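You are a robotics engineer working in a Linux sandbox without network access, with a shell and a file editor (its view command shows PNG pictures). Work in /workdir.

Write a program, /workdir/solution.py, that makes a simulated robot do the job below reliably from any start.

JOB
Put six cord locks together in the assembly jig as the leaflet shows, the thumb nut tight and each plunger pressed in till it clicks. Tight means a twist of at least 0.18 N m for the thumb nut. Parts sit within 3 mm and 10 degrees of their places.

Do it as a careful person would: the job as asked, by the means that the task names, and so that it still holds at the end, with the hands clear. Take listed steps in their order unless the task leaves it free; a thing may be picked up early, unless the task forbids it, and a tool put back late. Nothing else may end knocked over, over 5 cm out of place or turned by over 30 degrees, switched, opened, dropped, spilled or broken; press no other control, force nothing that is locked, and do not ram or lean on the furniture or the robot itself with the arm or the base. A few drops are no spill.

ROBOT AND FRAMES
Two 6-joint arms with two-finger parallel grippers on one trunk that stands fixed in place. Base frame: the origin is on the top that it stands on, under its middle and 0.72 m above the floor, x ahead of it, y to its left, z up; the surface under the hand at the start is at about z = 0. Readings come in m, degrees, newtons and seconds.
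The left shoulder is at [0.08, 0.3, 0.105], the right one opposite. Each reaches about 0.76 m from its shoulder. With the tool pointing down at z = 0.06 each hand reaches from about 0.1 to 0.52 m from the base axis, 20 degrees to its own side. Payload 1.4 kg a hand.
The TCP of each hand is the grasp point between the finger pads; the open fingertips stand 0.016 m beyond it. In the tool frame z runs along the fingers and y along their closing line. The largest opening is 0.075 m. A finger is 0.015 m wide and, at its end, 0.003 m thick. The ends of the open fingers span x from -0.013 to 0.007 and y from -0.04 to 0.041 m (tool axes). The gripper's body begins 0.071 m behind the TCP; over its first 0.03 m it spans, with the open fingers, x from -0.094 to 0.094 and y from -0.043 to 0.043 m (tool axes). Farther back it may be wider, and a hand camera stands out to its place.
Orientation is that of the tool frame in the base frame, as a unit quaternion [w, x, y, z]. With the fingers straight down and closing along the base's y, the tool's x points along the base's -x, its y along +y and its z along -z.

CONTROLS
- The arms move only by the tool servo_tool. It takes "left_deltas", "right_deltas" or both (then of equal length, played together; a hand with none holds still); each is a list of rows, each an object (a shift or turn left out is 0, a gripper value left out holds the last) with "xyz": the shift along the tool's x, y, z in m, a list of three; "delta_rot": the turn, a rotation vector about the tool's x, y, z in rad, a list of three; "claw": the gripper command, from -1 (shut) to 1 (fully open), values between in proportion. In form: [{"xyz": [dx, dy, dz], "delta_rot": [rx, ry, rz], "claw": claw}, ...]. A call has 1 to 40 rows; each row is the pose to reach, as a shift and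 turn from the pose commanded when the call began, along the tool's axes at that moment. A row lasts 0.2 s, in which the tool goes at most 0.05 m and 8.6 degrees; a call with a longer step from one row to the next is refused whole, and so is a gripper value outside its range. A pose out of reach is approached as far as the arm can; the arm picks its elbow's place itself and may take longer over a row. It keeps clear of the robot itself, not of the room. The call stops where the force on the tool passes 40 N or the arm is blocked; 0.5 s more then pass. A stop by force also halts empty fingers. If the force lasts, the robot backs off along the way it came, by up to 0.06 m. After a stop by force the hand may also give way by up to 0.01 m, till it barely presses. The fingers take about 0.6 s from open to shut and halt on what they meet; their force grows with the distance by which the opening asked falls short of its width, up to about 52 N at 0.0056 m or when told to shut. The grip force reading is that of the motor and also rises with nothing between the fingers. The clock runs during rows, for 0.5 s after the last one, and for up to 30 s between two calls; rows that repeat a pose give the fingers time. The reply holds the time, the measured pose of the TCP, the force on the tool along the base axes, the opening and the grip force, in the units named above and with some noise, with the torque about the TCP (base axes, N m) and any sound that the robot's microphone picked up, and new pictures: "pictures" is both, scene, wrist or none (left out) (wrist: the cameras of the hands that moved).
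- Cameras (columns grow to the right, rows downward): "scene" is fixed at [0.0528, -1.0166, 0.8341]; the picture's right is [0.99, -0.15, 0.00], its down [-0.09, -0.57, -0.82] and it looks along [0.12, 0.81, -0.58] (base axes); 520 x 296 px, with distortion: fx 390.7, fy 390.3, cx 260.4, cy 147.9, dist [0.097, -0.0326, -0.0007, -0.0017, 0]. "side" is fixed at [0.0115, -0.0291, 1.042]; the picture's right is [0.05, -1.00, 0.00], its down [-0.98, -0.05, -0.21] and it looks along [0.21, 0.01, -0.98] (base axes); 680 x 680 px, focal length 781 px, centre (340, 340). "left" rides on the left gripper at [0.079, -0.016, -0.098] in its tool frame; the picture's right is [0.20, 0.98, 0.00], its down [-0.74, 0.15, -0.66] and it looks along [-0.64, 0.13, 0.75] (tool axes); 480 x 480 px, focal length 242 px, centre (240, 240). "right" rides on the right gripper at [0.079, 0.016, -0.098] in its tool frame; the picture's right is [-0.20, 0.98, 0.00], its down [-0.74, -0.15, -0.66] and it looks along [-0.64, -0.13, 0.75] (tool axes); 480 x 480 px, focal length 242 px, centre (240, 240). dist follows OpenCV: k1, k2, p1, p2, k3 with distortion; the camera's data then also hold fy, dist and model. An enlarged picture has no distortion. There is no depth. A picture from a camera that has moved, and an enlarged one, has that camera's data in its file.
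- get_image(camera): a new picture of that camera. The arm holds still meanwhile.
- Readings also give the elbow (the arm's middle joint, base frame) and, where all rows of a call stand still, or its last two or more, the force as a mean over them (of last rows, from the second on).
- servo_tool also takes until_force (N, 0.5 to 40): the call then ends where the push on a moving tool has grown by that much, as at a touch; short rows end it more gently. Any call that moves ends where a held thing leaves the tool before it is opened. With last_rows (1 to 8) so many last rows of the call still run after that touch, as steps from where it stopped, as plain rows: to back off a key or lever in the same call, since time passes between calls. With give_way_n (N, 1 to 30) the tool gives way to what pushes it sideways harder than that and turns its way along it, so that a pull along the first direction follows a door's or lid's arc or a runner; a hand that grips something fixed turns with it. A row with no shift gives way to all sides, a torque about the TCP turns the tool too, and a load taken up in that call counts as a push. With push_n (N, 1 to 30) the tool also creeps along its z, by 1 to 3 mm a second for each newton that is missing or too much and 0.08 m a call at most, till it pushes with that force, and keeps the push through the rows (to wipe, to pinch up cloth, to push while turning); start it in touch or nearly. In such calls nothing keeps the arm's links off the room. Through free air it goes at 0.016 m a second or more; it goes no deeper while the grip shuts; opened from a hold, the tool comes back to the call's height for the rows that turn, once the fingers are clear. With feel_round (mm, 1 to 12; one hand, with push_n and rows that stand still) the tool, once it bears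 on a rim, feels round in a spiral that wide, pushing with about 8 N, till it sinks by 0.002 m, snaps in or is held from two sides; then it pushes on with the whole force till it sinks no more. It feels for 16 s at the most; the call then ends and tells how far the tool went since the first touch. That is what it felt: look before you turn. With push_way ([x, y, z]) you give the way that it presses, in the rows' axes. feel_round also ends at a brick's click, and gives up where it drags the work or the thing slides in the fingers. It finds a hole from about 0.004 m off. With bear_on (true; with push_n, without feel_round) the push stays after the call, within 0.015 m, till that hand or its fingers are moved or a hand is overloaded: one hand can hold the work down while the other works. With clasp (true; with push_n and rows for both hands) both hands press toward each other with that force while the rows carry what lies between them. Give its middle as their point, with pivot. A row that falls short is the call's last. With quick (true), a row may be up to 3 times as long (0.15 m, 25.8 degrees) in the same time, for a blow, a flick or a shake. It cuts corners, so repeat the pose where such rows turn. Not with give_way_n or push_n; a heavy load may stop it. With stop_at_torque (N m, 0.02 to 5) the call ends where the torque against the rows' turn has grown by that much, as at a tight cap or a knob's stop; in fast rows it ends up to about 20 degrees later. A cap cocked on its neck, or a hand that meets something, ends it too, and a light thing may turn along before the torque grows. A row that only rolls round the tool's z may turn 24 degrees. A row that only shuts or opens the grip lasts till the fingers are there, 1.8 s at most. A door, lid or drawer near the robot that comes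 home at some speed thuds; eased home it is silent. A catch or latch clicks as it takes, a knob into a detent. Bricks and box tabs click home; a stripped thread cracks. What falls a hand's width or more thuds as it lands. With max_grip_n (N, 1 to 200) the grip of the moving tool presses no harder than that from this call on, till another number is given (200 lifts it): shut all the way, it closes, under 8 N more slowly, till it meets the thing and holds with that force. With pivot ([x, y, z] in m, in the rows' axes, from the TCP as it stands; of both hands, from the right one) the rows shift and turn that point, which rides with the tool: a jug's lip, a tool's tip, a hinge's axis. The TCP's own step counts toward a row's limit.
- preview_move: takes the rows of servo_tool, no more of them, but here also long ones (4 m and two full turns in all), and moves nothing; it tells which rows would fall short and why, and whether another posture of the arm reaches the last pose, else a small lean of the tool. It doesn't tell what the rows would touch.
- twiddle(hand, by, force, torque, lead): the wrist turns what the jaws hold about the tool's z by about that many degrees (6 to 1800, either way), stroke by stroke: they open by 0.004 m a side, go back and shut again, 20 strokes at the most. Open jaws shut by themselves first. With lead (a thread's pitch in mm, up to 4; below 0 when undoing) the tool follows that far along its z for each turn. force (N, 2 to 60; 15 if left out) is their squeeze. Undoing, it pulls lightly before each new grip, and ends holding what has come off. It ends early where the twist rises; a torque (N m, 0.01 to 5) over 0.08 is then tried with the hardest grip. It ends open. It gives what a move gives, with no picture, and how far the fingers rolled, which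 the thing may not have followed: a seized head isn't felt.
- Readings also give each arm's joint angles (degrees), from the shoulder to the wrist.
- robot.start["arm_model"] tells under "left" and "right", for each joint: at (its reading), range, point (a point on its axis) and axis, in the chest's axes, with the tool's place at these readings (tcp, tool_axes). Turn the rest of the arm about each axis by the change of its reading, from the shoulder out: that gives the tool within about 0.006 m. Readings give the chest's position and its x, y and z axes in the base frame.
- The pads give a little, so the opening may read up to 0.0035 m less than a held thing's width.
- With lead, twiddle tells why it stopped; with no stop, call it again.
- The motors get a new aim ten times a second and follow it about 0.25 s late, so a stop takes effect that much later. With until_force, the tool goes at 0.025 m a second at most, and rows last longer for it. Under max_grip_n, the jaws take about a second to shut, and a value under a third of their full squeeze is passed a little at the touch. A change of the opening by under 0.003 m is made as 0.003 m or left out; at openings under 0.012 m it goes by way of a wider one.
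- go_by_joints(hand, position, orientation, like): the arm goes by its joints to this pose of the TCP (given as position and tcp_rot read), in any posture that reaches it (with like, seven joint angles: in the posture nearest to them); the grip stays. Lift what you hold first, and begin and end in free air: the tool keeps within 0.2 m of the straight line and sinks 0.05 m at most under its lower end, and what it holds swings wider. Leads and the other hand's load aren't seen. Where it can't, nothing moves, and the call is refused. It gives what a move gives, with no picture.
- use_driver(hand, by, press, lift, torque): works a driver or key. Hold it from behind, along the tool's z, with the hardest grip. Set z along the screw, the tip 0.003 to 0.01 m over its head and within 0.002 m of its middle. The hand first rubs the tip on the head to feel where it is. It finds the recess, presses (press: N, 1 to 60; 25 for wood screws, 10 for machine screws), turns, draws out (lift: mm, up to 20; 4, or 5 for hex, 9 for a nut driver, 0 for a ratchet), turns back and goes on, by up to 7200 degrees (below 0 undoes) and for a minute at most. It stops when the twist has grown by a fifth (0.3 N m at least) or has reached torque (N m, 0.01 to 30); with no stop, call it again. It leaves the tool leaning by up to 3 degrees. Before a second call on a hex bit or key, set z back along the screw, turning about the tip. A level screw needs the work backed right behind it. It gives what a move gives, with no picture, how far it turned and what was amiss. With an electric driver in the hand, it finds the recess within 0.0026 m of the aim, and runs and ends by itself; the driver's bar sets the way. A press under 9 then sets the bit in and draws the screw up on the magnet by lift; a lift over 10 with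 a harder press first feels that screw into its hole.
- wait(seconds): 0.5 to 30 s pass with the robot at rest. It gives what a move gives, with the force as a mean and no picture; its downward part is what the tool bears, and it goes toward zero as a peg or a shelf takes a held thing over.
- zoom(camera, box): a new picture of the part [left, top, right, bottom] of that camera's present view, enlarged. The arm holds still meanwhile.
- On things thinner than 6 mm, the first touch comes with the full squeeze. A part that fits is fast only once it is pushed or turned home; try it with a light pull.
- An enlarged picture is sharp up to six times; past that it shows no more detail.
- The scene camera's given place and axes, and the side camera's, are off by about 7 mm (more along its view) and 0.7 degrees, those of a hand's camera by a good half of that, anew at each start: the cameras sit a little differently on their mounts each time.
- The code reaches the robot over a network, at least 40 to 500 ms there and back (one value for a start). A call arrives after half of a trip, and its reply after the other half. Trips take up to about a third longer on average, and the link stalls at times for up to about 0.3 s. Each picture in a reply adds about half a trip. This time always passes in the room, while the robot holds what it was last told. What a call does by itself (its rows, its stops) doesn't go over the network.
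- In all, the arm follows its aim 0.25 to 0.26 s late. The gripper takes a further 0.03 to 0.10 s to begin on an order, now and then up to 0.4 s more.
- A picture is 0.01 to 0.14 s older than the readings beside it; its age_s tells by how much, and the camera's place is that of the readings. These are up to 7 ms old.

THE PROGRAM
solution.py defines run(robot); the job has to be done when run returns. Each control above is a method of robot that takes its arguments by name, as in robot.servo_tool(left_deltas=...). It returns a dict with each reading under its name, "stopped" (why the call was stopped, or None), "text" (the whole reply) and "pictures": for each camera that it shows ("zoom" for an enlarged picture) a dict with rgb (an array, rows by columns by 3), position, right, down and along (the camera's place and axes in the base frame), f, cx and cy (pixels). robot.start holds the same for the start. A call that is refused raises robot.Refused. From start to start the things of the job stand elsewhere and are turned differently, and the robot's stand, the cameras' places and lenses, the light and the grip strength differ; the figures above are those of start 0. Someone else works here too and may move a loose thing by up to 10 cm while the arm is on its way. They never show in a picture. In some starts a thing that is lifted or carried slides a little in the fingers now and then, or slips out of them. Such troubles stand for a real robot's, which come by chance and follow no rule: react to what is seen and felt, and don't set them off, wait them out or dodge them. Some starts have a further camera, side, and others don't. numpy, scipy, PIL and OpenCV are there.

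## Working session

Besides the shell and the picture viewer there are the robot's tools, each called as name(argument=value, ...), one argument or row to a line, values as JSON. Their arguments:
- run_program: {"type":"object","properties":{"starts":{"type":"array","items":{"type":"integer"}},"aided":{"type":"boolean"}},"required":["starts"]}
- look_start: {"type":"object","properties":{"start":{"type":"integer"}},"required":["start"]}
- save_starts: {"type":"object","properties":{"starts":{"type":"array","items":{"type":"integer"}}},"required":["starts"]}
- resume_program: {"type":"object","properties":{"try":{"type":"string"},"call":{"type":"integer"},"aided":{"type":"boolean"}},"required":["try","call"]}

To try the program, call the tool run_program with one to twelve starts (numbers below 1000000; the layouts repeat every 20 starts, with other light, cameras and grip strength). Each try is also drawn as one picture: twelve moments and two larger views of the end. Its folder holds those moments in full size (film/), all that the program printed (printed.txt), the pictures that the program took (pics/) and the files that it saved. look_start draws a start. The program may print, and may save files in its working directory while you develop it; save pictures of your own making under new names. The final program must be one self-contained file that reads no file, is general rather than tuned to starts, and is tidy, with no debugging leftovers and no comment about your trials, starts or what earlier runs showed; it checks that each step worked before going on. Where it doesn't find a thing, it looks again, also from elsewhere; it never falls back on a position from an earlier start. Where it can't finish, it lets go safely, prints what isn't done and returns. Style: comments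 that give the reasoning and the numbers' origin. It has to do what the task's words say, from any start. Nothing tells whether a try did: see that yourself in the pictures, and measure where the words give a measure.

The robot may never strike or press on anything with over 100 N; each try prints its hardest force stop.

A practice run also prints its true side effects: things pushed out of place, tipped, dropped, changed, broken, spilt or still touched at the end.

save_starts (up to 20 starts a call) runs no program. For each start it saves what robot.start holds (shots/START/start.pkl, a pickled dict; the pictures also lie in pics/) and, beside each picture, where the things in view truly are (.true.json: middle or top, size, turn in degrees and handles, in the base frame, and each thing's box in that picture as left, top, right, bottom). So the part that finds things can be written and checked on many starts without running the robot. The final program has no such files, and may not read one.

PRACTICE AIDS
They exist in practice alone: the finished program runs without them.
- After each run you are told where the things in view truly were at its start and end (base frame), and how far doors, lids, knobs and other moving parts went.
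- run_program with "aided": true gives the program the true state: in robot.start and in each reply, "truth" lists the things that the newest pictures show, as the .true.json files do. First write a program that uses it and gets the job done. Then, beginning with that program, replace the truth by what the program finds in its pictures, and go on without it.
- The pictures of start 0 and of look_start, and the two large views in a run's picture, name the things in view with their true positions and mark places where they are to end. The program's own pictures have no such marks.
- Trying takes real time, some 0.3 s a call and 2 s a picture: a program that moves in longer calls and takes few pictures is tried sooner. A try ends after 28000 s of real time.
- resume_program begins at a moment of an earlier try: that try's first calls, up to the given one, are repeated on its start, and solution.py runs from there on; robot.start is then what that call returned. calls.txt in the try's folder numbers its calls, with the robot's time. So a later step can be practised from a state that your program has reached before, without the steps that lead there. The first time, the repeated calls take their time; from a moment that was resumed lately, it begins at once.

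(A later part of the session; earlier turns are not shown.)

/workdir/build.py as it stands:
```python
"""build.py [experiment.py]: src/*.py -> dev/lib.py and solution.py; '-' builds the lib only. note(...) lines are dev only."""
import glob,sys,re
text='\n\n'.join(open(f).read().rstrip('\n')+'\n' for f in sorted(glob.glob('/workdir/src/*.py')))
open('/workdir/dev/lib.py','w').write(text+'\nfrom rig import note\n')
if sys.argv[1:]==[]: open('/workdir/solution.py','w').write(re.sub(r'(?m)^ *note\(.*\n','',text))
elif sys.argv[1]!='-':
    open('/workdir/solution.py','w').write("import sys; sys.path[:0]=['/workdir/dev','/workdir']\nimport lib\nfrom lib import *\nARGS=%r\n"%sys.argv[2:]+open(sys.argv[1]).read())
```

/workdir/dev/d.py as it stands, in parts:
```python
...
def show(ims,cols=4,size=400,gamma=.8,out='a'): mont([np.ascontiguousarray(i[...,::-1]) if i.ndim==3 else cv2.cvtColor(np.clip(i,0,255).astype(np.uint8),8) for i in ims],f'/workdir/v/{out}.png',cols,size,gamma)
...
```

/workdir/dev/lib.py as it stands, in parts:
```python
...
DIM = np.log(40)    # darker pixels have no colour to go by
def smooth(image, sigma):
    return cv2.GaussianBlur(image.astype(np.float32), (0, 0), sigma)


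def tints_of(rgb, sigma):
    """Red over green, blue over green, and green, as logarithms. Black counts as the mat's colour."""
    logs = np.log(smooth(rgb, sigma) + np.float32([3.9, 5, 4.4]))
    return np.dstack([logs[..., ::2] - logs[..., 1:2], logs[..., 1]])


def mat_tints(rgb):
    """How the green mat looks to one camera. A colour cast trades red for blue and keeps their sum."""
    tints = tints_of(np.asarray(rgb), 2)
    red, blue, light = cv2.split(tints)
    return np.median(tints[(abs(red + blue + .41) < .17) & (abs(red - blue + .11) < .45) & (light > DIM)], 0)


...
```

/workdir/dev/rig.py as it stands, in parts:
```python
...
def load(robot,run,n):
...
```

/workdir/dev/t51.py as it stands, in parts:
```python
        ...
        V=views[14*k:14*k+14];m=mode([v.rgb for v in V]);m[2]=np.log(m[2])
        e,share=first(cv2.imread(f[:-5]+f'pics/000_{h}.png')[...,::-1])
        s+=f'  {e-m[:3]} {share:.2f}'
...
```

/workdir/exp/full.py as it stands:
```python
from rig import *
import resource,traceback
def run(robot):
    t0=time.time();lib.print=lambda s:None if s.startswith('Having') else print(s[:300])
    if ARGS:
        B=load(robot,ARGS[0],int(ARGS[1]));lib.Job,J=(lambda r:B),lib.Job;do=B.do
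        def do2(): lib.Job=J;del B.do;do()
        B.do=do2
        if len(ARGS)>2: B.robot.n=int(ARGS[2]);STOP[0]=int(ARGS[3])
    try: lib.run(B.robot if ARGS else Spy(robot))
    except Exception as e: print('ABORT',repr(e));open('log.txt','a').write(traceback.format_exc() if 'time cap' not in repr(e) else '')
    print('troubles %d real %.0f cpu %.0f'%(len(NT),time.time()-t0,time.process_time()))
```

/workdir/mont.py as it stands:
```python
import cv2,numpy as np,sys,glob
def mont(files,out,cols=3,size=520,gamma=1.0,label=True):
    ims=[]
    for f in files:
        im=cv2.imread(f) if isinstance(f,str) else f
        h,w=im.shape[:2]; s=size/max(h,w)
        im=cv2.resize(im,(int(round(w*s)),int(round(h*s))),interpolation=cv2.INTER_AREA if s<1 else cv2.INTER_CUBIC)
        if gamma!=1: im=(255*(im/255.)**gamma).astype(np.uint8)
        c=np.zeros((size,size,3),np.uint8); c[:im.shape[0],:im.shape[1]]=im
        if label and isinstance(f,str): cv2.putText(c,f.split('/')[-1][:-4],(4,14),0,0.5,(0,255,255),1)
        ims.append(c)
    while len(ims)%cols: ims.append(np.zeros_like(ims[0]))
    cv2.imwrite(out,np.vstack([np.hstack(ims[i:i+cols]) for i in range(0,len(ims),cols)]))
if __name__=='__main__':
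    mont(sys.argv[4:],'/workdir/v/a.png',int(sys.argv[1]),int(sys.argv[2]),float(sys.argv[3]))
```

```bash
cd /workdir && cat src/f_calib.py
```

```text
# ---------------------------------------------------------------------------------------------
# Calibration: the arms' errors and the places of the jig and the two trays, solved together
# ---------------------------------------------------------------------------------------------

# Width, length and height of what is fixed to the bench, measured in pictures from all sides.
FIXTURES = {'jig': (52, 280, 16), 'ball tray': (44, 224, 9), 'plunger tray': (76, 216, 8)}
# The middle of what a hand's camera sees of the last 1.2 mm of each open finger.
TIP_MARKS = {side: np.array([5.4, side * (WIDEST / 2 + 1.4), 15.3]) for side in (1, -1)}
# The part of the bench that is mapped: all that the arms can reach.
MAP_CORNER, MAP_SIZE = np.array([-70, -560]), np.array([700, 1120])


@cache
def map_points(cell, height):
    x, y = np.meshgrid(*(np.arange(0, size, cell, np.float32) for size in MAP_SIZE))
    return np.dstack([x + MAP_CORNER[0], y + MAP_CORNER[1], np.full_like(x, height)])


def paleness(view):
    """Near 1 on the aluminium jig and the cream trays, which are redder than the mat and bright."""
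    red, _, light = view.tints(1)
    return ramp(red, .08, .18) * ramp(red, .6, .45) * ramp(light, -.45, -.2)


def creaminess(view):
    """Tells the trays (red exceeds blue by 0.23) from the jig (by 0.09)."""
    red, blue, _ = view.tints(1)
    return ramp(red - blue, .12, .18)


def greenness(view):
    """Near 1 on the mat, in light or shade."""
    red, blue, _ = view.tints()
    return ramp(np.hypot(red, blue), .16, .08)


def blueness(view):
    """Near 1 on the keeper bar."""
    red, blue, _ = view.tints()
    return ramp(blue, .3, .45) * ramp(red, -.15, -.3)


def top_view(views, images, points):
    """The mean of the images at these points; near views count more."""
    total = weights = 1e-9
    for view, image in zip(views, images):
        pixels = view.pixels(points)
        weight = sample(view.open_part(3), pixels) * (250 / length(points - origin(view.camera))) ** 4
        total, weights = total + weight * sample(image, pixels), weights + weight
    return (total / (weights + .01)).astype(np.float32)


def best_rectangle(thing, ground, cell, width, long):
    """Where two top views best show a rectangle with ground on every side: (score, x, y, yaw)."""
    side = int(length(MAP_SIZE) / cell)
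    across, along = (2 * round(size / cell / 2 - .5) + 1 for size in (width, long))
    found = []
    for yaw in np.arange(-90, 90, 1.5) * DEG:
        frame = flat(*(MAP_SIZE / 2 / cell), yaw) @ shift([-side / 2, -side / 2, 0])
        inside, around = (cv2.warpAffine(plan, frame[:2, [0, 1, 3]], (side, side),
                                         flags=cv2.WARP_INVERSE_MAP | cv2.INTER_LINEAR)
                          for plan in (thing, ground))
        scores = cv2.blur(inside, (across, along)) ** 2
        for axis, size, strip in ((1, across, (3, along)), (0, along, (across, 3))):
            beside = .25 + .75 * cv2.blur(around, strip)
            scores *= np.sqrt(np.roll(beside, size // 2 + 2, axis) * np.roll(beside, -(size // 2) - 2, axis))
        _, score, _, at = cv2.minMaxLoc(scores)
        found.append((score, *(MAP_CORNER + cell * carry(frame, [*at, 0])[0, :2]), yaw))
    return max(found)


def top_rim(width, long, height, spacing=6):
    """Points round a block's top, with the way along the rim at each."""
    corners = np.array([[1, -1], [1, 1], [-1, 1], [-1, -1], [1, -1]]) * [width / 2, long / 2]
    points, tangents = [], []
    for first, last in zip(corners, corners[1:]):
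        along = unit(last - first)
        count = max(int(length(last - first) / spacing), 14)
        points.append(np.c_[np.linspace(first + 4 * along, last - 4 * along, count), [height] * count])
        tangents.append(np.tile(np.r_[along, 0], (count, 1)))
    return np.vstack(points), np.vstack(tangents)


def tip_direction(close_ups, side):
    """The direction (camera frame) to an open fingertip's mark. In close-ups from several postures
    the grey finger stays put, while all around it shows the green mat in at least one."""
    view = close_ups[0]
    greens = np.array([smooth(each.rgb @ [-1., 1, 0], 1) for each in close_ups])
    mat = np.percentile(np.percentile(greens, 70, axis=0), 60)
    green = window = cv2.normalize(np.minimum(greens.max(0), mat), None, 0, 255, cv2.NORM_MINMAX, cv2.CV_8U)
    ends = view.pixels(carry(view.tool, [[6, side * 39, TIP - 5], [6, side * 39, TIP]]))
    outward = unit(ends[1] - ends[0])
    for _ in range(2):      # the second threshold is taken from right around the tip
        grey = green < cv2.threshold(window, 0, 1, cv2.THRESH_OTSU)[0]
        _, labels, stats, _ = cv2.connectedComponentsWithStats(grey.astype(np.uint8))
        finger = np.argwhere(labels == 1 + stats[1:, cv2.CC_STAT_AREA].argmax())[:, ::-1]
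        mark = finger[finger @ outward > (finger @ outward).max() - 12].mean(0)
        window = cv2.getRectSubPix(green, (60, 60), tuple(mark - 15 * outward))
    return (mark - view.centre) / view.focal


class Calibration:
    def __init__(self, arms, views, close_ups):
        self.arms, self.views = arms, views
        self.tips = {(arm, side): tip_direction(some, side) for (arm, side), some in close_ups.items()}
        self.places = None      # x, y and yaw of each fixture
        self.blooms = np.zeros(len(arms))   # how far bright things spread in each camera (pixels)

    @property
    def fixtures(self):
        return dict(zip(FIXTURES, flat(*self.places.T)))

    def find_fixtures(self, pale):
        """Rough places from top views. Each tray fits over the other in part, so they are sought
        in both orders, with the first one wiped out."""
        views, points = self.views, map_points(4, 10)
        cream = top_view(views, (image * creaminess(view) for view, image in zip(views, pale)), points)
        grey = top_view(views, pale, points) - cream
        ground = top_view(views, map(greenness, views), map_points(4, 5))

        def find(*trays):
            found, left = {'jig': best_rectangle(grey, ground, 4, *FIXTURES['jig'][:2])}, cream.copy()
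            for name in trays:
                size = np.array(FIXTURES[name][:2])
                found[name] = best_rectangle(left, 1 - cream - grey, 4, *size)
                local = carry(inverse(flat(*found[name][1:])), points)
                left[(abs(local[..., :2]) < size / 2 + 6).all(-1)] = 0
            return np.array([found[name] for name in FIXTURES])

        best = max(find('ball tray', 'plunger tray'), find('plunger tray', 'ball tray'),
                   key=lambda rows: rows[:, 0].prod())
        note('fixtures', 0, best[:, 0])
        if best[:, 0].min() < .1:
            raise Trouble("the jig or a tray isn't to be seen")
        self.places = best[:, 1:]

    def jig_slip(self):
        """How far the jig lies along itself from where it is taken to be. Its tabs can pass for
        its ends, so this goes by where the mat begins beside them."""
        long = FIXTURES['jig'][1]
        x, y = np.meshgrid(np.r_[-23:-14, 15:24], np.arange(-200, 201))
        points = carry(self.fixtures['jig'], np.dstack([x, y, 0 * x + FIXTURES['jig'][2]]))
        mat = top_view(self.views, map(greenness, self.views), points)
        slope = gaussian_filter1d(mat.mean(1), 1, order=1)
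        return (slope[long:] - slope[:-long]).argmax() + long / 2 - 200

    def match_rims(self, view, pale, reach):
        """Rows of: fixture, point on it (3), where its edge is seen (2), the edge's normal (2)."""
        rows, clear = [], view.open_part(1 + reach / 3)
        for k, (size, place) in enumerate(zip(FIXTURES.values(), self.fixtures.values())):
            local, tangents = top_rim(*size)
            points = carry(place, local)
            pixels, normals = view.pixels(points), view.normals(points, tangents @ place[:3, :3].T)
            if reach > 4:
                offsets, rise = steepest_rise(-smooth(pale, reach / 8), pixels, normals, reach)
                good = rise > .8 / (reach + 8)
            else:
                offsets, rise = steepest_rise(-view.rgb[..., 0].astype('f'), pixels, normals, reach)
                # The foot of a side wall that shows only narrowly would blur into the rim.
                wall = ((view.pixels(points * [1, 1, 0]) - pixels) * normals).sum(1)
                good = (rise > 5) & ((wall < 0) | (wall > reach + 2))
            seen = pixels + offsets[:, None] * normals
            good &= (sample(clear, seen) == 1) & (sample(pale, seen - 3 * normals) > .5)
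            good &= length(points - origin(view.camera)) < 450
            rows.append(np.c_[np.full(len(local), k), local, seen, normals][good])
        return np.vstack(rows)

    def adjust(self, matches, noise):
        """One step of the joint fit. Returns the edges' median misfit in pixels."""
        views, rows = self.views, np.vstack(matches)
        owner = np.repeat(np.arange(len(views)), [len(m) for m in matches])
        hand = np.array([self.arms.index(view.arm) for view in views])
        joints = np.array([view.joints for view in views])
        focals = np.array([view.focal for view in views])[owner, None]
        cuts = np.cumsum([len(USUAL_ERRORS)] * 2 + [self.places.size, 2])

        def misfits(unknowns):
            *errors, places, blooms, plays = np.split(unknowns, cuts)
            cameras, marks = np.zeros((len(views), 4, 4)), []
            for k, arm in enumerate(self.arms):
                mount, own = arm.mount(errors[k]), hand == k
                cameras[own] = arm.tool_at((joints + np.outer(plays, np.eye(6)[0]))[own], errors[k]) @ mount
                for side, mark in TIP_MARKS.items():
                    x, y, z = carry(inverse(mount), mark)[0]
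                    marks += list((np.array([x, y]) / z - self.tips[arm, side]) * arm.focal)
            relative = inverse(cameras)[:, None] @ flat(*places.reshape(-1, 3).T)
            relative = relative[owner, rows[:, 0].astype(int)]
            seen = np.einsum('nij,nj->ni', relative[:, :3, :3], rows[:, 1:4]) + origin(relative)
            pixels = focals * seen[:, :2] / seen[:, 2:] + (PICTURE - 1) / 2
            edges = ((pixels - rows[:, 4:6]) * rows[:, 6:8]).sum(1) + blooms[hand[owner]]
            return np.r_[edges, np.tile(marks, 30)] / noise     # a close-up is worth many edges

        rest = np.r_[self.places.ravel(), self.blooms, np.zeros(len(views))]
        unknowns = solve(misfits, np.r_[self.arms[0].errors, self.arms[1].errors, rest],
                         np.r_[USUAL_ERRORS, USUAL_ERRORS, rest],
                         np.r_[ERROR_SPREAD, ERROR_SPREAD, [50, 50, .3] * len(FIXTURES), .3, .3,
                               np.full(len(views), YAW_PLAY)], rounds=5)
        self.arms[0].errors, self.arms[1].errors, places, self.blooms, plays = np.split(unknowns, cuts)
        self.places = places.reshape(-1, 3)
        for view, play in zip(views, plays):
            view.place(play)
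        return np.median(abs(misfits(unknowns))) * noise

    def fit(self):
        """Matches the fixtures' rims in all views, first loosely and then ever more tightly."""
        pale = [paleness(view) for view in self.views]
        self.find_fixtures(pale)
        for reach in (24, 16, 8, 5, 3, 2, 2):
            if reach == 5:
                self.places[0, :2] += self.fixtures['jig'][:2, 1] * self.jig_slip()
            matches = [self.match_rims(view, image, reach) for view, image in zip(self.views, pale)]
            misfit = self.adjust(matches, reach / 6)
        rows = np.vstack(matches)
        halves = np.array(list(FIXTURES.values()))[rows[:, 0].astype(int), :2] / 2
        sides = np.c_[rows[:, 0], np.trunc(rows[:, 1:3] / halves) + 1]
        _, per_side = np.unique(sides, axis=0, return_counts=True)
        note('sides', misfit, per_side)
        if misfit > .3 or (per_side >= 6).sum() < 4 * len(FIXTURES) or abs(self.jig_slip()) > 2:
            raise Trouble("the pictures don't agree on where the jig and the trays are")
        if any(length(arm.errors[HAND]) > 5 for arm in self.arms):
            raise Trouble("the fingertips aren't seen where they can be")

    def locate(self, view):
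        """Sets a whole picture right by the fixtures' rims in it, and returns that correction."""
        pale, camera, places = paleness(view), view.camera, flat(*self.places.T)
        pivot, change = shift(carry(view.tool, TIP * Z)[0]), np.zeros(7)

        def correction(seven):
            return turn(Z, seven[6], origin(view.arm.foot)) @ pivot @ nudge(seven[:6]) @ inverse(pivot)

        for reach in (4, 3, 2):
            rows = self.match_rims(view, pale, reach)
            points = carry(places[rows[:, 0].astype(int)], rows[:, None, 1:4])[:, 0]

            def misfits(seven):
                view.camera = correction(seven) @ camera
                off = ((view.pixels(points) - rows[:, 4:6]) * rows[:, 6:8]).sum(1)
                return (off + self.blooms[self.arms.index(view.arm)]) / (reach / 6)

            change = solve(misfits, change, np.zeros(7), np.r_[[.2 * DEG] * 3, [.5] * 3, YAW_PLAY])
            view.camera = correction(change) @ camera
        return correction(change)
```

save_starts(
  starts=[800000,800001,800002,800003,800004,800005,800006,800007,800008,800009,800010,800011,800012,800013,800014,800015,800016,800017,800018,800019],
)

```text
shots/800000: start.pkl, pics/000_scene.true.json, pics/000_right.true.json, pics/000_left.true.json, pics/000_side.true.json
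shots/800001: start.pkl, pics/000_scene.true.json, pics/000_right.true.json, pics/000_left.true.json, pics/000_side.true.json
shots/800002: start.pkl, pics/000_scene.true.json, pics/000_right.true.json, pics/000_left.true.json, pics/000_side.true.json
shots/800003: start.pkl, pics/000_scene.true.json, pics/000_right.true.json, pics/000_left.true.json, pics/000_side.true.json
shots/800004: start.pkl, pics/000_scene.true.json, pics/000_right.true.json, pics/000_left.true.json, pics/000_side.true.json
shots/800005: start.pkl, pics/000_scene.true.json, pics/000_right.true.json, pics/000_left.true.json, pics/000_side.true.json
shots/800006: start.pkl, pics/000_scene.true.json, pics/000_right.true.json, pics/000_left.true.json, pics/000_side.true.json
shots/800007: start.pkl, pics/000_scene.true.json, pics/000_right.true.json, pics/000_left.true.json, pics/000_side.true.json
shots/800008: start.pkl, pics/000_scene.true.json, pics/000_right.true.json, pics/000_left.true.json, pics/000_side.true.json
shots/800009: start.pkl, pics/000_scene.true.json, pics/000_right.true.json, pics/000_left.true.json, pics/000_side.true.json
shots/800010: start.pkl, pics/000_scene.true.json, pics/000_right.true.json, pics/000_left.true.json, pics/000_side.true.json
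shots/800011: start.pkl, pics/000_scene.true.json, pics/000_right.true.json, pics/000_left.true.json, pics/000_side.true.json
shots/800012: start.pkl, pics/000_scene.true.json, pics/000_right.true.json, pics/000_left.true.json, pics/000_side.true.json
shots/800013: start.pkl, pics/000_scene.true.json, pics/000_right.true.json, pics/000_left.true.json, pics/000_side.true.json
shots/800014: start.pkl, pics/000_scene.true.json, pics/000_right.true.json, pics/000_left.true.json, pics/000_side.true.json
shots/800015: start.pkl, pics/000_scene.true.json, pics/000_right.true.json, pics/000_left.true.json, pics/000_side.true.json
shots/800016: start.pkl, pics/000_scene.true.json, pics/000_right.true.json, pics/000_left.true.json, pics/000_side.true.json
shots/800017: start.pkl, pics/000_scene.true.json, pics/000_right.true.json, pics/000_left.true.json, pics/000_side.true.json
shots/800018: start.pkl, pics/000_scene.true.json, pics/000_right.true.json, pics/000_left.true.json, pics/000_side.true.json
shots/800019: start.pkl, pics/000_scene.true.json, pics/000_right.true.json, pics/000_left.true.json, pics/000_side.true.json
```

```bash
cd /workdir/dev; cat > t90.py <<'E'
from d import *
import json,os
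rows=[];names=[];ims={}
for d in sorted(glob.glob('/workdir/shots/*/pics'))+sorted(glob.glob('/workdir/runs/05[789]*/pics')):
    if not os.path.exists(d+'/000_scene.png'): continue
    im=cv2.imread(d+'/000_scene.png')[...,::-1];J=json.load(open(d+'/000_scene.json'))
    t=tints_of(im,1.5);r,b,l=cv2.split(t);m0=mat_tints(im)
    m=cv2.erode(((abs(r+b-m0[0]-m0[1])<.09)&(l>DIM)&(abs(r-b-m0[0]+m0[1])<.5)).astype(np.uint8),np.ones((5,5)))>0
    q=np.percentile((r-b)[m],[2,98]);L=np.percentile(l[m],[3,97]);row=[q[1]-q[0],L[1]-L[0]]
    H=[]
    for h in('left','right'):
        i=cv2.imread(d+f'/000_{h}.png')[...,::-1];mt=mat_tints(i);g=i[...,1].astype('f');tt=tints_of(i,2)
        mm=(abs(tt-mt)[...,:2]<.08).all(-1)
        e=np.hypot(*np.gradient(smooth(g,.5)));e2=np.hypot(*np.gradient(smooth(g,2.5)));k=e2>np.percentile(e2,99.5)
        H.append([mt[0]-mt[1],mt[0]+mt[1],mt[2],np.median(abs(g-smooth(g,2))[mm])/np.exp(mt[2])*100,np.percentile(e[k]/e2[k],90)])
    H=np.array(H);rows.append(np.r_[row,H.min(0),H.max(0)]);names.append(d.split('/')[-2]);ims[names[-1]]=im
rows=np.array(rows);names=np.array(names);print(len(rows))
for k,(n,s) in enumerate([('spread',-1),('lightspread',-1),('cast',1),('sum',1),('bright',1),('noise',0),('sharp',1),('cast',-1),('sum',-1),('bright',-1),('noise',-1),('sharp',0)]):
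    if s: o=np.argsort(s*rows[:,k])[:7];print(n,'med %.2f:'%np.median(rows[:,k]),' '.join('%s %.2f'%(names[i].replace('_start',':'),rows[i,k]) for i in o))
if len(sys.argv)>1: show([ims[n] for n in sys.argv[1:]],3,480,1)
E
python3 t90.py
```

```text
90
spread med 0.13: 8 0.30 058:655504 0.28 058:722110 0.26 14 0.26 057:5045 0.24 800003 0.24 900009 0.23
lightspread med 0.69: 1000 1.14 18 1.12 900016 1.11 900005 1.11 057:5097 1.09 19 1.01 900010 1.01
cast med -0.14: 3 -0.26 1000 -0.26 800003 -0.24 800006 -0.24 900016 -0.24 15 -0.23 900004 -0.23
sum med -0.43: 123460 -0.51 900016 -0.50 900005 -0.50 1000 -0.48 058:633302 -0.48 800012 -0.48 800003 -0.48
bright med 4.68: 800003 4.40 40 4.44 3014 4.46 800011 4.48 777781 4.49 3034 4.49 057:5112 4.51
sharp med 2.95: 900017 2.28 0 2.37 7 2.37 777781 2.39 6 2.40 40 2.42 900008 2.46
cast med -0.09: 800013 0.09 11 0.07 057:5074 0.06 800016 0.03 900002 0.02 900008 0.01 057:5093 0.00
sum med -0.40: 058:733211 -0.33 63471 -0.34 800013 -0.34 19 -0.35 058:722110 -0.35 3014 -0.35 058:699908 -0.35
bright med 4.79: 13 5.00 1000 4.96 19 4.96 900015 4.95 058:655504 4.95 4 4.95 057:5090 4.95
noise med 1.08: 40 1.87 3 1.70 123460 1.67 8 1.67 5 1.66 900009 1.62 058:610100 1.58
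```

save_starts(
  starts=[7000,7001,7002,7003,7004,7005,7006,7007,7008,7009,7010,7011,7012,7013,7014,7015,7016,7017,7018,7019],
)

```text
shots/7000: start.pkl, pics/000_scene.true.json, pics/000_right.true.json, pics/000_left.true.json, pics/000_side.true.json
shots/7001: start.pkl, pics/000_scene.true.json, pics/000_right.true.json, pics/000_left.true.json, pics/000_side.true.json
shots/7002: start.pkl, pics/000_scene.true.json, pics/000_right.true.json, pics/000_left.true.json, pics/000_side.true.json
shots/7003: start.pkl, pics/000_scene.true.json, pics/000_right.true.json, pics/000_left.true.json, pics/000_side.true.json
shots/7004: start.pkl, pics/000_scene.true.json, pics/000_right.true.json, pics/000_left.true.json, pics/000_side.true.json
shots/7005: start.pkl, pics/000_scene.true.json, pics/000_right.true.json, pics/000_left.true.json, pics/000_side.true.json
shots/7006: start.pkl, pics/000_scene.true.json, pics/000_right.true.json, pics/000_left.true.json, pics/000_side.true.json
shots/7007: start.pkl, pics/000_scene.true.json, pics/000_right.true.json, pics/000_left.true.json, pics/000_side.true.json
shots/7008: start.pkl, pics/000_scene.true.json, pics/000_right.true.json, pics/000_left.true.json, pics/000_side.true.json
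shots/7009: start.pkl, pics/000_scene.true.json, pics/000_right.true.json, pics/000_left.true.json, pics/000_side.true.json
shots/7010: start.pkl, pics/000_scene.true.json, pics/000_right.true.json, pics/000_left.true.json, pics/000_side.true.json
shots/7011: start.pkl, pics/000_scene.true.json, pics/000_right.true.json, pics/000_left.true.json, pics/000_side.true.json
shots/7012: start.pkl, pics/000_scene.true.json, pics/000_right.true.json, pics/000_left.true.json, pics/000_side.true.json
shots/7013: start.pkl, pics/000_scene.true.json, pics/000_right.true.json, pics/000_left.true.json, pics/000_side.true.json
shots/7014: start.pkl, pics/000_scene.true.json, pics/000_right.true.json, pics/000_left.true.json, pics/000_side.true.json
shots/7015: start.pkl, pics/000_scene.true.json, pics/000_right.true.json, pics/000_left.true.json, pics/000_side.true.json
shots/7016: start.pkl, pics/000_scene.true.json, pics/000_right.true.json, pics/000_left.true.json, pics/000_side.true.json
shots/7017: start.pkl, pics/000_scene.true.json, pics/000_right.true.json, pics/000_left.true.json, pics/000_side.true.json
shots/7018: start.pkl, pics/000_scene.true.json, pics/000_right.true.json, pics/000_left.true.json, pics/000_side.true.json
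shots/7019: start.pkl, pics/000_scene.true.json, pics/000_right.true.json, pics/000_left.true.json, pics/000_side.true.json
```

save_starts(
  starts=[7020,7021,7022,7023,7024,7025,7026,7027,7028,7029,7030,7031,7032,7033,7034,7035,7036,7037,7038,7039],
)

```text
shots/7020: start.pkl, pics/000_scene.true.json, pics/000_right.true.json, pics/000_left.true.json, pics/000_side.true.json
shots/7021: start.pkl, pics/000_scene.true.json, pics/000_right.true.json, pics/000_left.true.json, pics/000_side.true.json
shots/7022: start.pkl, pics/000_scene.true.json, pics/000_right.true.json, pics/000_left.true.json, pics/000_side.true.json
shots/7023: start.pkl, pics/000_scene.true.json, pics/000_right.true.json, pics/000_left.true.json, pics/000_side.true.json
shots/7024: start.pkl, pics/000_scene.true.json, pics/000_right.true.json, pics/000_left.true.json, pics/000_side.true.json
shots/7025: start.pkl, pics/000_scene.true.json, pics/000_right.true.json, pics/000_left.true.json, pics/000_side.true.json
shots/7026: start.pkl, pics/000_scene.true.json, pics/000_right.true.json, pics/000_left.true.json, pics/000_side.true.json
shots/7027: start.pkl, pics/000_scene.true.json, pics/000_right.true.json, pics/000_left.true.json, pics/000_side.true.json
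shots/7028: start.pkl, pics/000_scene.true.json, pics/000_right.true.json, pics/000_left.true.json, pics/000_side.true.json
shots/7029: start.pkl, pics/000_scene.true.json, pics/000_right.true.json, pics/000_left.true.json, pics/000_side.true.json
shots/7030: start.pkl, pics/000_scene.true.json, pics/000_right.true.json, pics/000_left.true.json, pics/000_side.true.json
shots/7031: start.pkl, pics/000_scene.true.json, pics/000_right.true.json, pics/000_left.true.json, pics/000_side.true.json
shots/7032: start.pkl, pics/000_scene.true.json, pics/000_right.true.json, pics/000_left.true.json, pics/000_side.true.json
shots/7033: start.pkl, pics/000_scene.true.json, pics/000_right.true.json, pics/000_left.true.json, pics/000_side.true.json
shots/7034: start.pkl, pics/000_scene.true.json, pics/000_right.true.json, pics/000_left.true.json, pics/000_side.true.json
shots/7035: start.pkl, pics/000_scene.true.json, pics/000_right.true.json, pics/000_left.true.json, pics/000_side.true.json
shots/7036: start.pkl, pics/000_scene.true.json, pics/000_right.true.json, pics/000_left.true.json, pics/000_side.true.json
shots/7037: start.pkl, pics/000_scene.true.json, pics/000_right.true.json, pics/000_left.true.json, pics/000_side.true.json
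shots/7038: start.pkl, pics/000_scene.true.json, pics/000_right.true.json, pics/000_left.true.json, pics/000_side.true.json
shots/7039: start.pkl, pics/000_scene.true.json, pics/000_right.true.json, pics/000_left.true.json, pics/000_side.true.json
```

save_starts(
  starts=[7040,7041,7042,7043,7044,7045,7046,7047,7048,7049,7050,7051,7052,7053,7054,7055,7056,7057,7058,7059],
)

```text
shots/7040: start.pkl, pics/000_scene.true.json, pics/000_right.true.json, pics/000_left.true.json, pics/000_side.true.json
shots/7041: start.pkl, pics/000_scene.true.json, pics/000_right.true.json, pics/000_left.true.json, pics/000_side.true.json
shots/7042: start.pkl, pics/000_scene.true.json, pics/000_right.true.json, pics/000_left.true.json, pics/000_side.true.json
shots/7043: start.pkl, pics/000_scene.true.json, pics/000_right.true.json, pics/000_left.true.json, pics/000_side.true.json
shots/7044: start.pkl, pics/000_scene.true.json, pics/000_right.true.json, pics/000_left.true.json, pics/000_side.true.json
shots/7045: start.pkl, pics/000_scene.true.json, pics/000_right.true.json, pics/000_left.true.json, pics/000_side.true.json
shots/7046: start.pkl, pics/000_scene.true.json, pics/000_right.true.json, pics/000_left.true.json, pics/000_side.true.json
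shots/7047: start.pkl, pics/000_scene.true.json, pics/000_right.true.json, pics/000_left.true.json, pics/000_side.true.json
shots/7048: start.pkl, pics/000_scene.true.json, pics/000_right.true.json, pics/000_left.true.json, pics/000_side.true.json
shots/7049: start.pkl, pics/000_scene.true.json, pics/000_right.true.json, pics/000_left.true.json, pics/000_side.true.json
shots/7050: start.pkl, pics/000_scene.true.json, pics/000_right.true.json, pics/000_left.true.json, pics/000_side.true.json
shots/7051: start.pkl, pics/000_scene.true.json, pics/000_right.true.json, pics/000_left.true.json, pics/000_side.true.json
shots/7052: start.pkl, pics/000_scene.true.json, pics/000_right.true.json, pics/000_left.true.json, pics/000_side.true.json
shots/7053: start.pkl, pics/000_scene.true.json, pics/000_right.true.json, pics/000_left.true.json, pics/000_side.true.json
shots/7054: start.pkl, pics/000_scene.true.json, pics/000_right.true.json, pics/000_left.true.json, pics/000_side.true.json
shots/7055: start.pkl, pics/000_scene.true.json, pics/000_right.true.json, pics/000_left.true.json, pics/000_side.true.json
shots/7056: start.pkl, pics/000_scene.true.json, pics/000_right.true.json, pics/000_left.true.json, pics/000_side.true.json
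shots/7057: start.pkl, pics/000_scene.true.json, pics/000_right.true.json, pics/000_left.true.json, pics/000_side.true.json
shots/7058: start.pkl, pics/000_scene.true.json, pics/000_right.true.json, pics/000_left.true.json, pics/000_side.true.json
shots/7059: start.pkl, pics/000_scene.true.json, pics/000_right.true.json, pics/000_left.true.json, pics/000_side.true.json
```

save_starts(
  starts=[7060,7061,7062,7063,7064,7065,7066,7067,7068,7069,7070,7071,7072,7073,7074,7075,7076,7077,7078,7079],
)

```text
shots/7060: start.pkl, pics/000_scene.true.json, pics/000_right.true.json, pics/000_left.true.json, pics/000_side.true.json
shots/7061: start.pkl, pics/000_scene.true.json, pics/000_right.true.json, pics/000_left.true.json, pics/000_side.true.json
shots/7062: start.pkl, pics/000_scene.true.json, pics/000_right.true.json, pics/000_left.true.json, pics/000_side.true.json
shots/7063: start.pkl, pics/000_scene.true.json, pics/000_right.true.json, pics/000_left.true.json, pics/000_side.true.json
shots/7064: start.pkl, pics/000_scene.true.json, pics/000_right.true.json, pics/000_left.true.json, pics/000_side.true.json
shots/7065: start.pkl, pics/000_scene.true.json, pics/000_right.true.json, pics/000_left.true.json, pics/000_side.true.json
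shots/7066: start.pkl, pics/000_scene.true.json, pics/000_right.true.json, pics/000_left.true.json, pics/000_side.true.json
shots/7067: start.pkl, pics/000_scene.true.json, pics/000_right.true.json, pics/000_left.true.json, pics/000_side.true.json
shots/7068: start.pkl, pics/000_scene.true.json, pics/000_right.true.json, pics/000_left.true.json, pics/000_side.true.json
shots/7069: start.pkl, pics/000_scene.true.json, pics/000_right.true.json, pics/000_left.true.json, pics/000_side.true.json
shots/7070: start.pkl, pics/000_scene.true.json, pics/000_right.true.json, pics/000_left.true.json, pics/000_side.true.json
shots/7071: start.pkl, pics/000_scene.true.json, pics/000_right.true.json, pics/000_left.true.json, pics/000_side.true.json
shots/7072: start.pkl, pics/000_scene.true.json, pics/000_right.true.json, pics/000_left.true.json, pics/000_side.true.json
shots/7073: start.pkl, pics/000_scene.true.json, pics/000_right.true.json, pics/000_left.true.json, pics/000_side.true.json
shots/7074: start.pkl, pics/000_scene.true.json, pics/000_right.true.json, pics/000_left.true.json, pics/000_side.true.json
shots/7075: start.pkl, pics/000_scene.true.json, pics/000_right.true.json, pics/000_left.true.json, pics/000_side.true.json
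shots/7076: start.pkl, pics/000_scene.true.json, pics/000_right.true.json, pics/000_left.true.json, pics/000_side.true.json
shots/7077: start.pkl, pics/000_scene.true.json, pics/000_right.true.json, pics/000_left.true.json, pics/000_side.true.json
shots/7078: start.pkl, pics/000_scene.true.json, pics/000_right.true.json, pics/000_left.true.json, pics/000_side.true.json
shots/7079: start.pkl, pics/000_scene.true.json, pics/000_right.true.json, pics/000_left.true.json, pics/000_side.true.json
```

save_starts(
  starts=[7080,7081,7082,7083,7084,7085,7086,7087,7088,7089,7090,7091,7092,7093,7094,7095,7096,7097,7098,7099],
)

```text
shots/7080: start.pkl, pics/000_scene.true.json, pics/000_right.true.json, pics/000_left.true.json, pics/000_side.true.json
shots/7081: start.pkl, pics/000_scene.true.json, pics/000_right.true.json, pics/000_left.true.json, pics/000_side.true.json
shots/7082: start.pkl, pics/000_scene.true.json, pics/000_right.true.json, pics/000_left.true.json, pics/000_side.true.json
shots/7083: start.pkl, pics/000_scene.true.json, pics/000_right.true.json, pics/000_left.true.json, pics/000_side.true.json
shots/7084: start.pkl, pics/000_scene.true.json, pics/000_right.true.json, pics/000_left.true.json, pics/000_side.true.json
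shots/7085: start.pkl, pics/000_scene.true.json, pics/000_right.true.json, pics/000_left.true.json, pics/000_side.true.json
shots/7086: start.pkl, pics/000_scene.true.json, pics/000_right.true.json, pics/000_left.true.json, pics/000_side.true.json
shots/7087: start.pkl, pics/000_scene.true.json, pics/000_right.true.json, pics/000_left.true.json, pics/000_side.true.json
shots/7088: start.pkl, pics/000_scene.true.json, pics/000_right.true.json, pics/000_left.true.json, pics/000_side.true.json
shots/7089: start.pkl, pics/000_scene.true.json, pics/000_right.true.json, pics/000_left.true.json, pics/000_side.true.json
shots/7090: start.pkl, pics/000_scene.true.json, pics/000_right.true.json, pics/000_left.true.json, pics/000_side.true.json
shots/7091: start.pkl, pics/000_scene.true.json, pics/000_right.true.json, pics/000_left.true.json, pics/000_side.true.json
shots/7092: start.pkl, pics/000_scene.true.json, pics/000_right.true.json, pics/000_left.true.json, pics/000_side.true.json
shots/7093: start.pkl, pics/000_scene.true.json, pics/000_right.true.json, pics/000_left.true.json, pics/000_side.true.json
shots/7094: start.pkl, pics/000_scene.true.json, pics/000_right.true.json, pics/000_left.true.json, pics/000_side.true.json
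shots/7095: start.pkl, pics/000_scene.true.json, pics/000_right.true.json, pics/000_left.true.json, pics/000_side.true.json
shots/7096: start.pkl, pics/000_scene.true.json, pics/000_right.true.json, pics/000_left.true.json, pics/000_side.true.json
shots/7097: start.pkl, pics/000_scene.true.json, pics/000_right.true.json, pics/000_left.true.json, pics/000_side.true.json
shots/7098: start.pkl, pics/000_scene.true.json, pics/000_right.true.json, pics/000_left.true.json, pics/000_side.true.json
shots/7099: start.pkl, pics/000_scene.true.json, pics/000_right.true.json, pics/000_left.true.json, pics/000_side.true.json
```

```bash
cd /workdir/dev; python3 t90.py; python3 - <<'E'
import pickle
d=pickle.load(open('/workdir/shots/7001/start.pkl','rb'));print(list(d),list(d['pictures']))
E
```

```text
190
spread med 0.12: 8 0.30 058:655504 0.28 058:722110 0.26 14 0.26 7094 0.25 057:5045 0.24 800003 0.24
lightspread med 0.68: 7045 1.19 7054 1.17 1000 1.14 18 1.12 900016 1.11 900005 1.11 057:5097 1.09
cast med -0.14: 7014 -0.29 7006 -0.29 7090 -0.28 7034 -0.27 7053 -0.26 3 -0.26 7026 -0.26
sum med -0.43: 7039 -0.52 123460 -0.51 900016 -0.50 900005 -0.50 7082 -0.49 7072 -0.49 7005 -0.49
bright med 4.66: 7053 4.35 7005 4.39 800003 4.40 7029 4.43 7077 4.44 7004 4.44 40 4.44
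sharp med 3.02: 900017 2.28 7004 2.30 7009 2.32 0 2.37 7 2.37 7030 2.37 7051 2.38
cast med -0.09: 7095 0.22 800013 0.09 11 0.07 057:5074 0.06 7023 0.04 7021 0.04 800016 0.03
sum med -0.40: 058:733211 -0.33 7010 -0.33 63471 -0.34 800013 -0.34 7002 -0.35 7064 -0.35 19 -0.35
bright med 4.79: 7050 5.01 13 5.00 7009 5.00 7056 4.97 1000 4.96 7035 4.96 19 4.96
noise med 1.10: 40 1.87 7071 1.77 7058 1.76 7018 1.72 3 1.70 7008 1.69 7028 1.68
['stopped', 'text', 'clock', 'left_position', 'left_tcp_rot', 'left_contact_force', 'left_wrist_torque', 'left_finger_gap', 'left_gripper_force', 'left_joint angles', 'left_elbow', 'right_position', 'right_tcp_rot', 'right_contact_force', 'right_wrist_torque', 'right_finger_gap', 'right_gripper_force', 'right_joint angles', 'right_elbow', 'chest position', 'chest axes', 'pictures', 'arm_model'] ['scene', 'right', 'left', 'side']
```

```bash
cd /workdir; python3 build.py exp/full.py; rm -rf shots/70{0,1,2,3,4,5,6,7,8,9}?/start.pkl; df -h . | tail -1
```

```text
/dev/vda        252G   32G   50G  39% /
```

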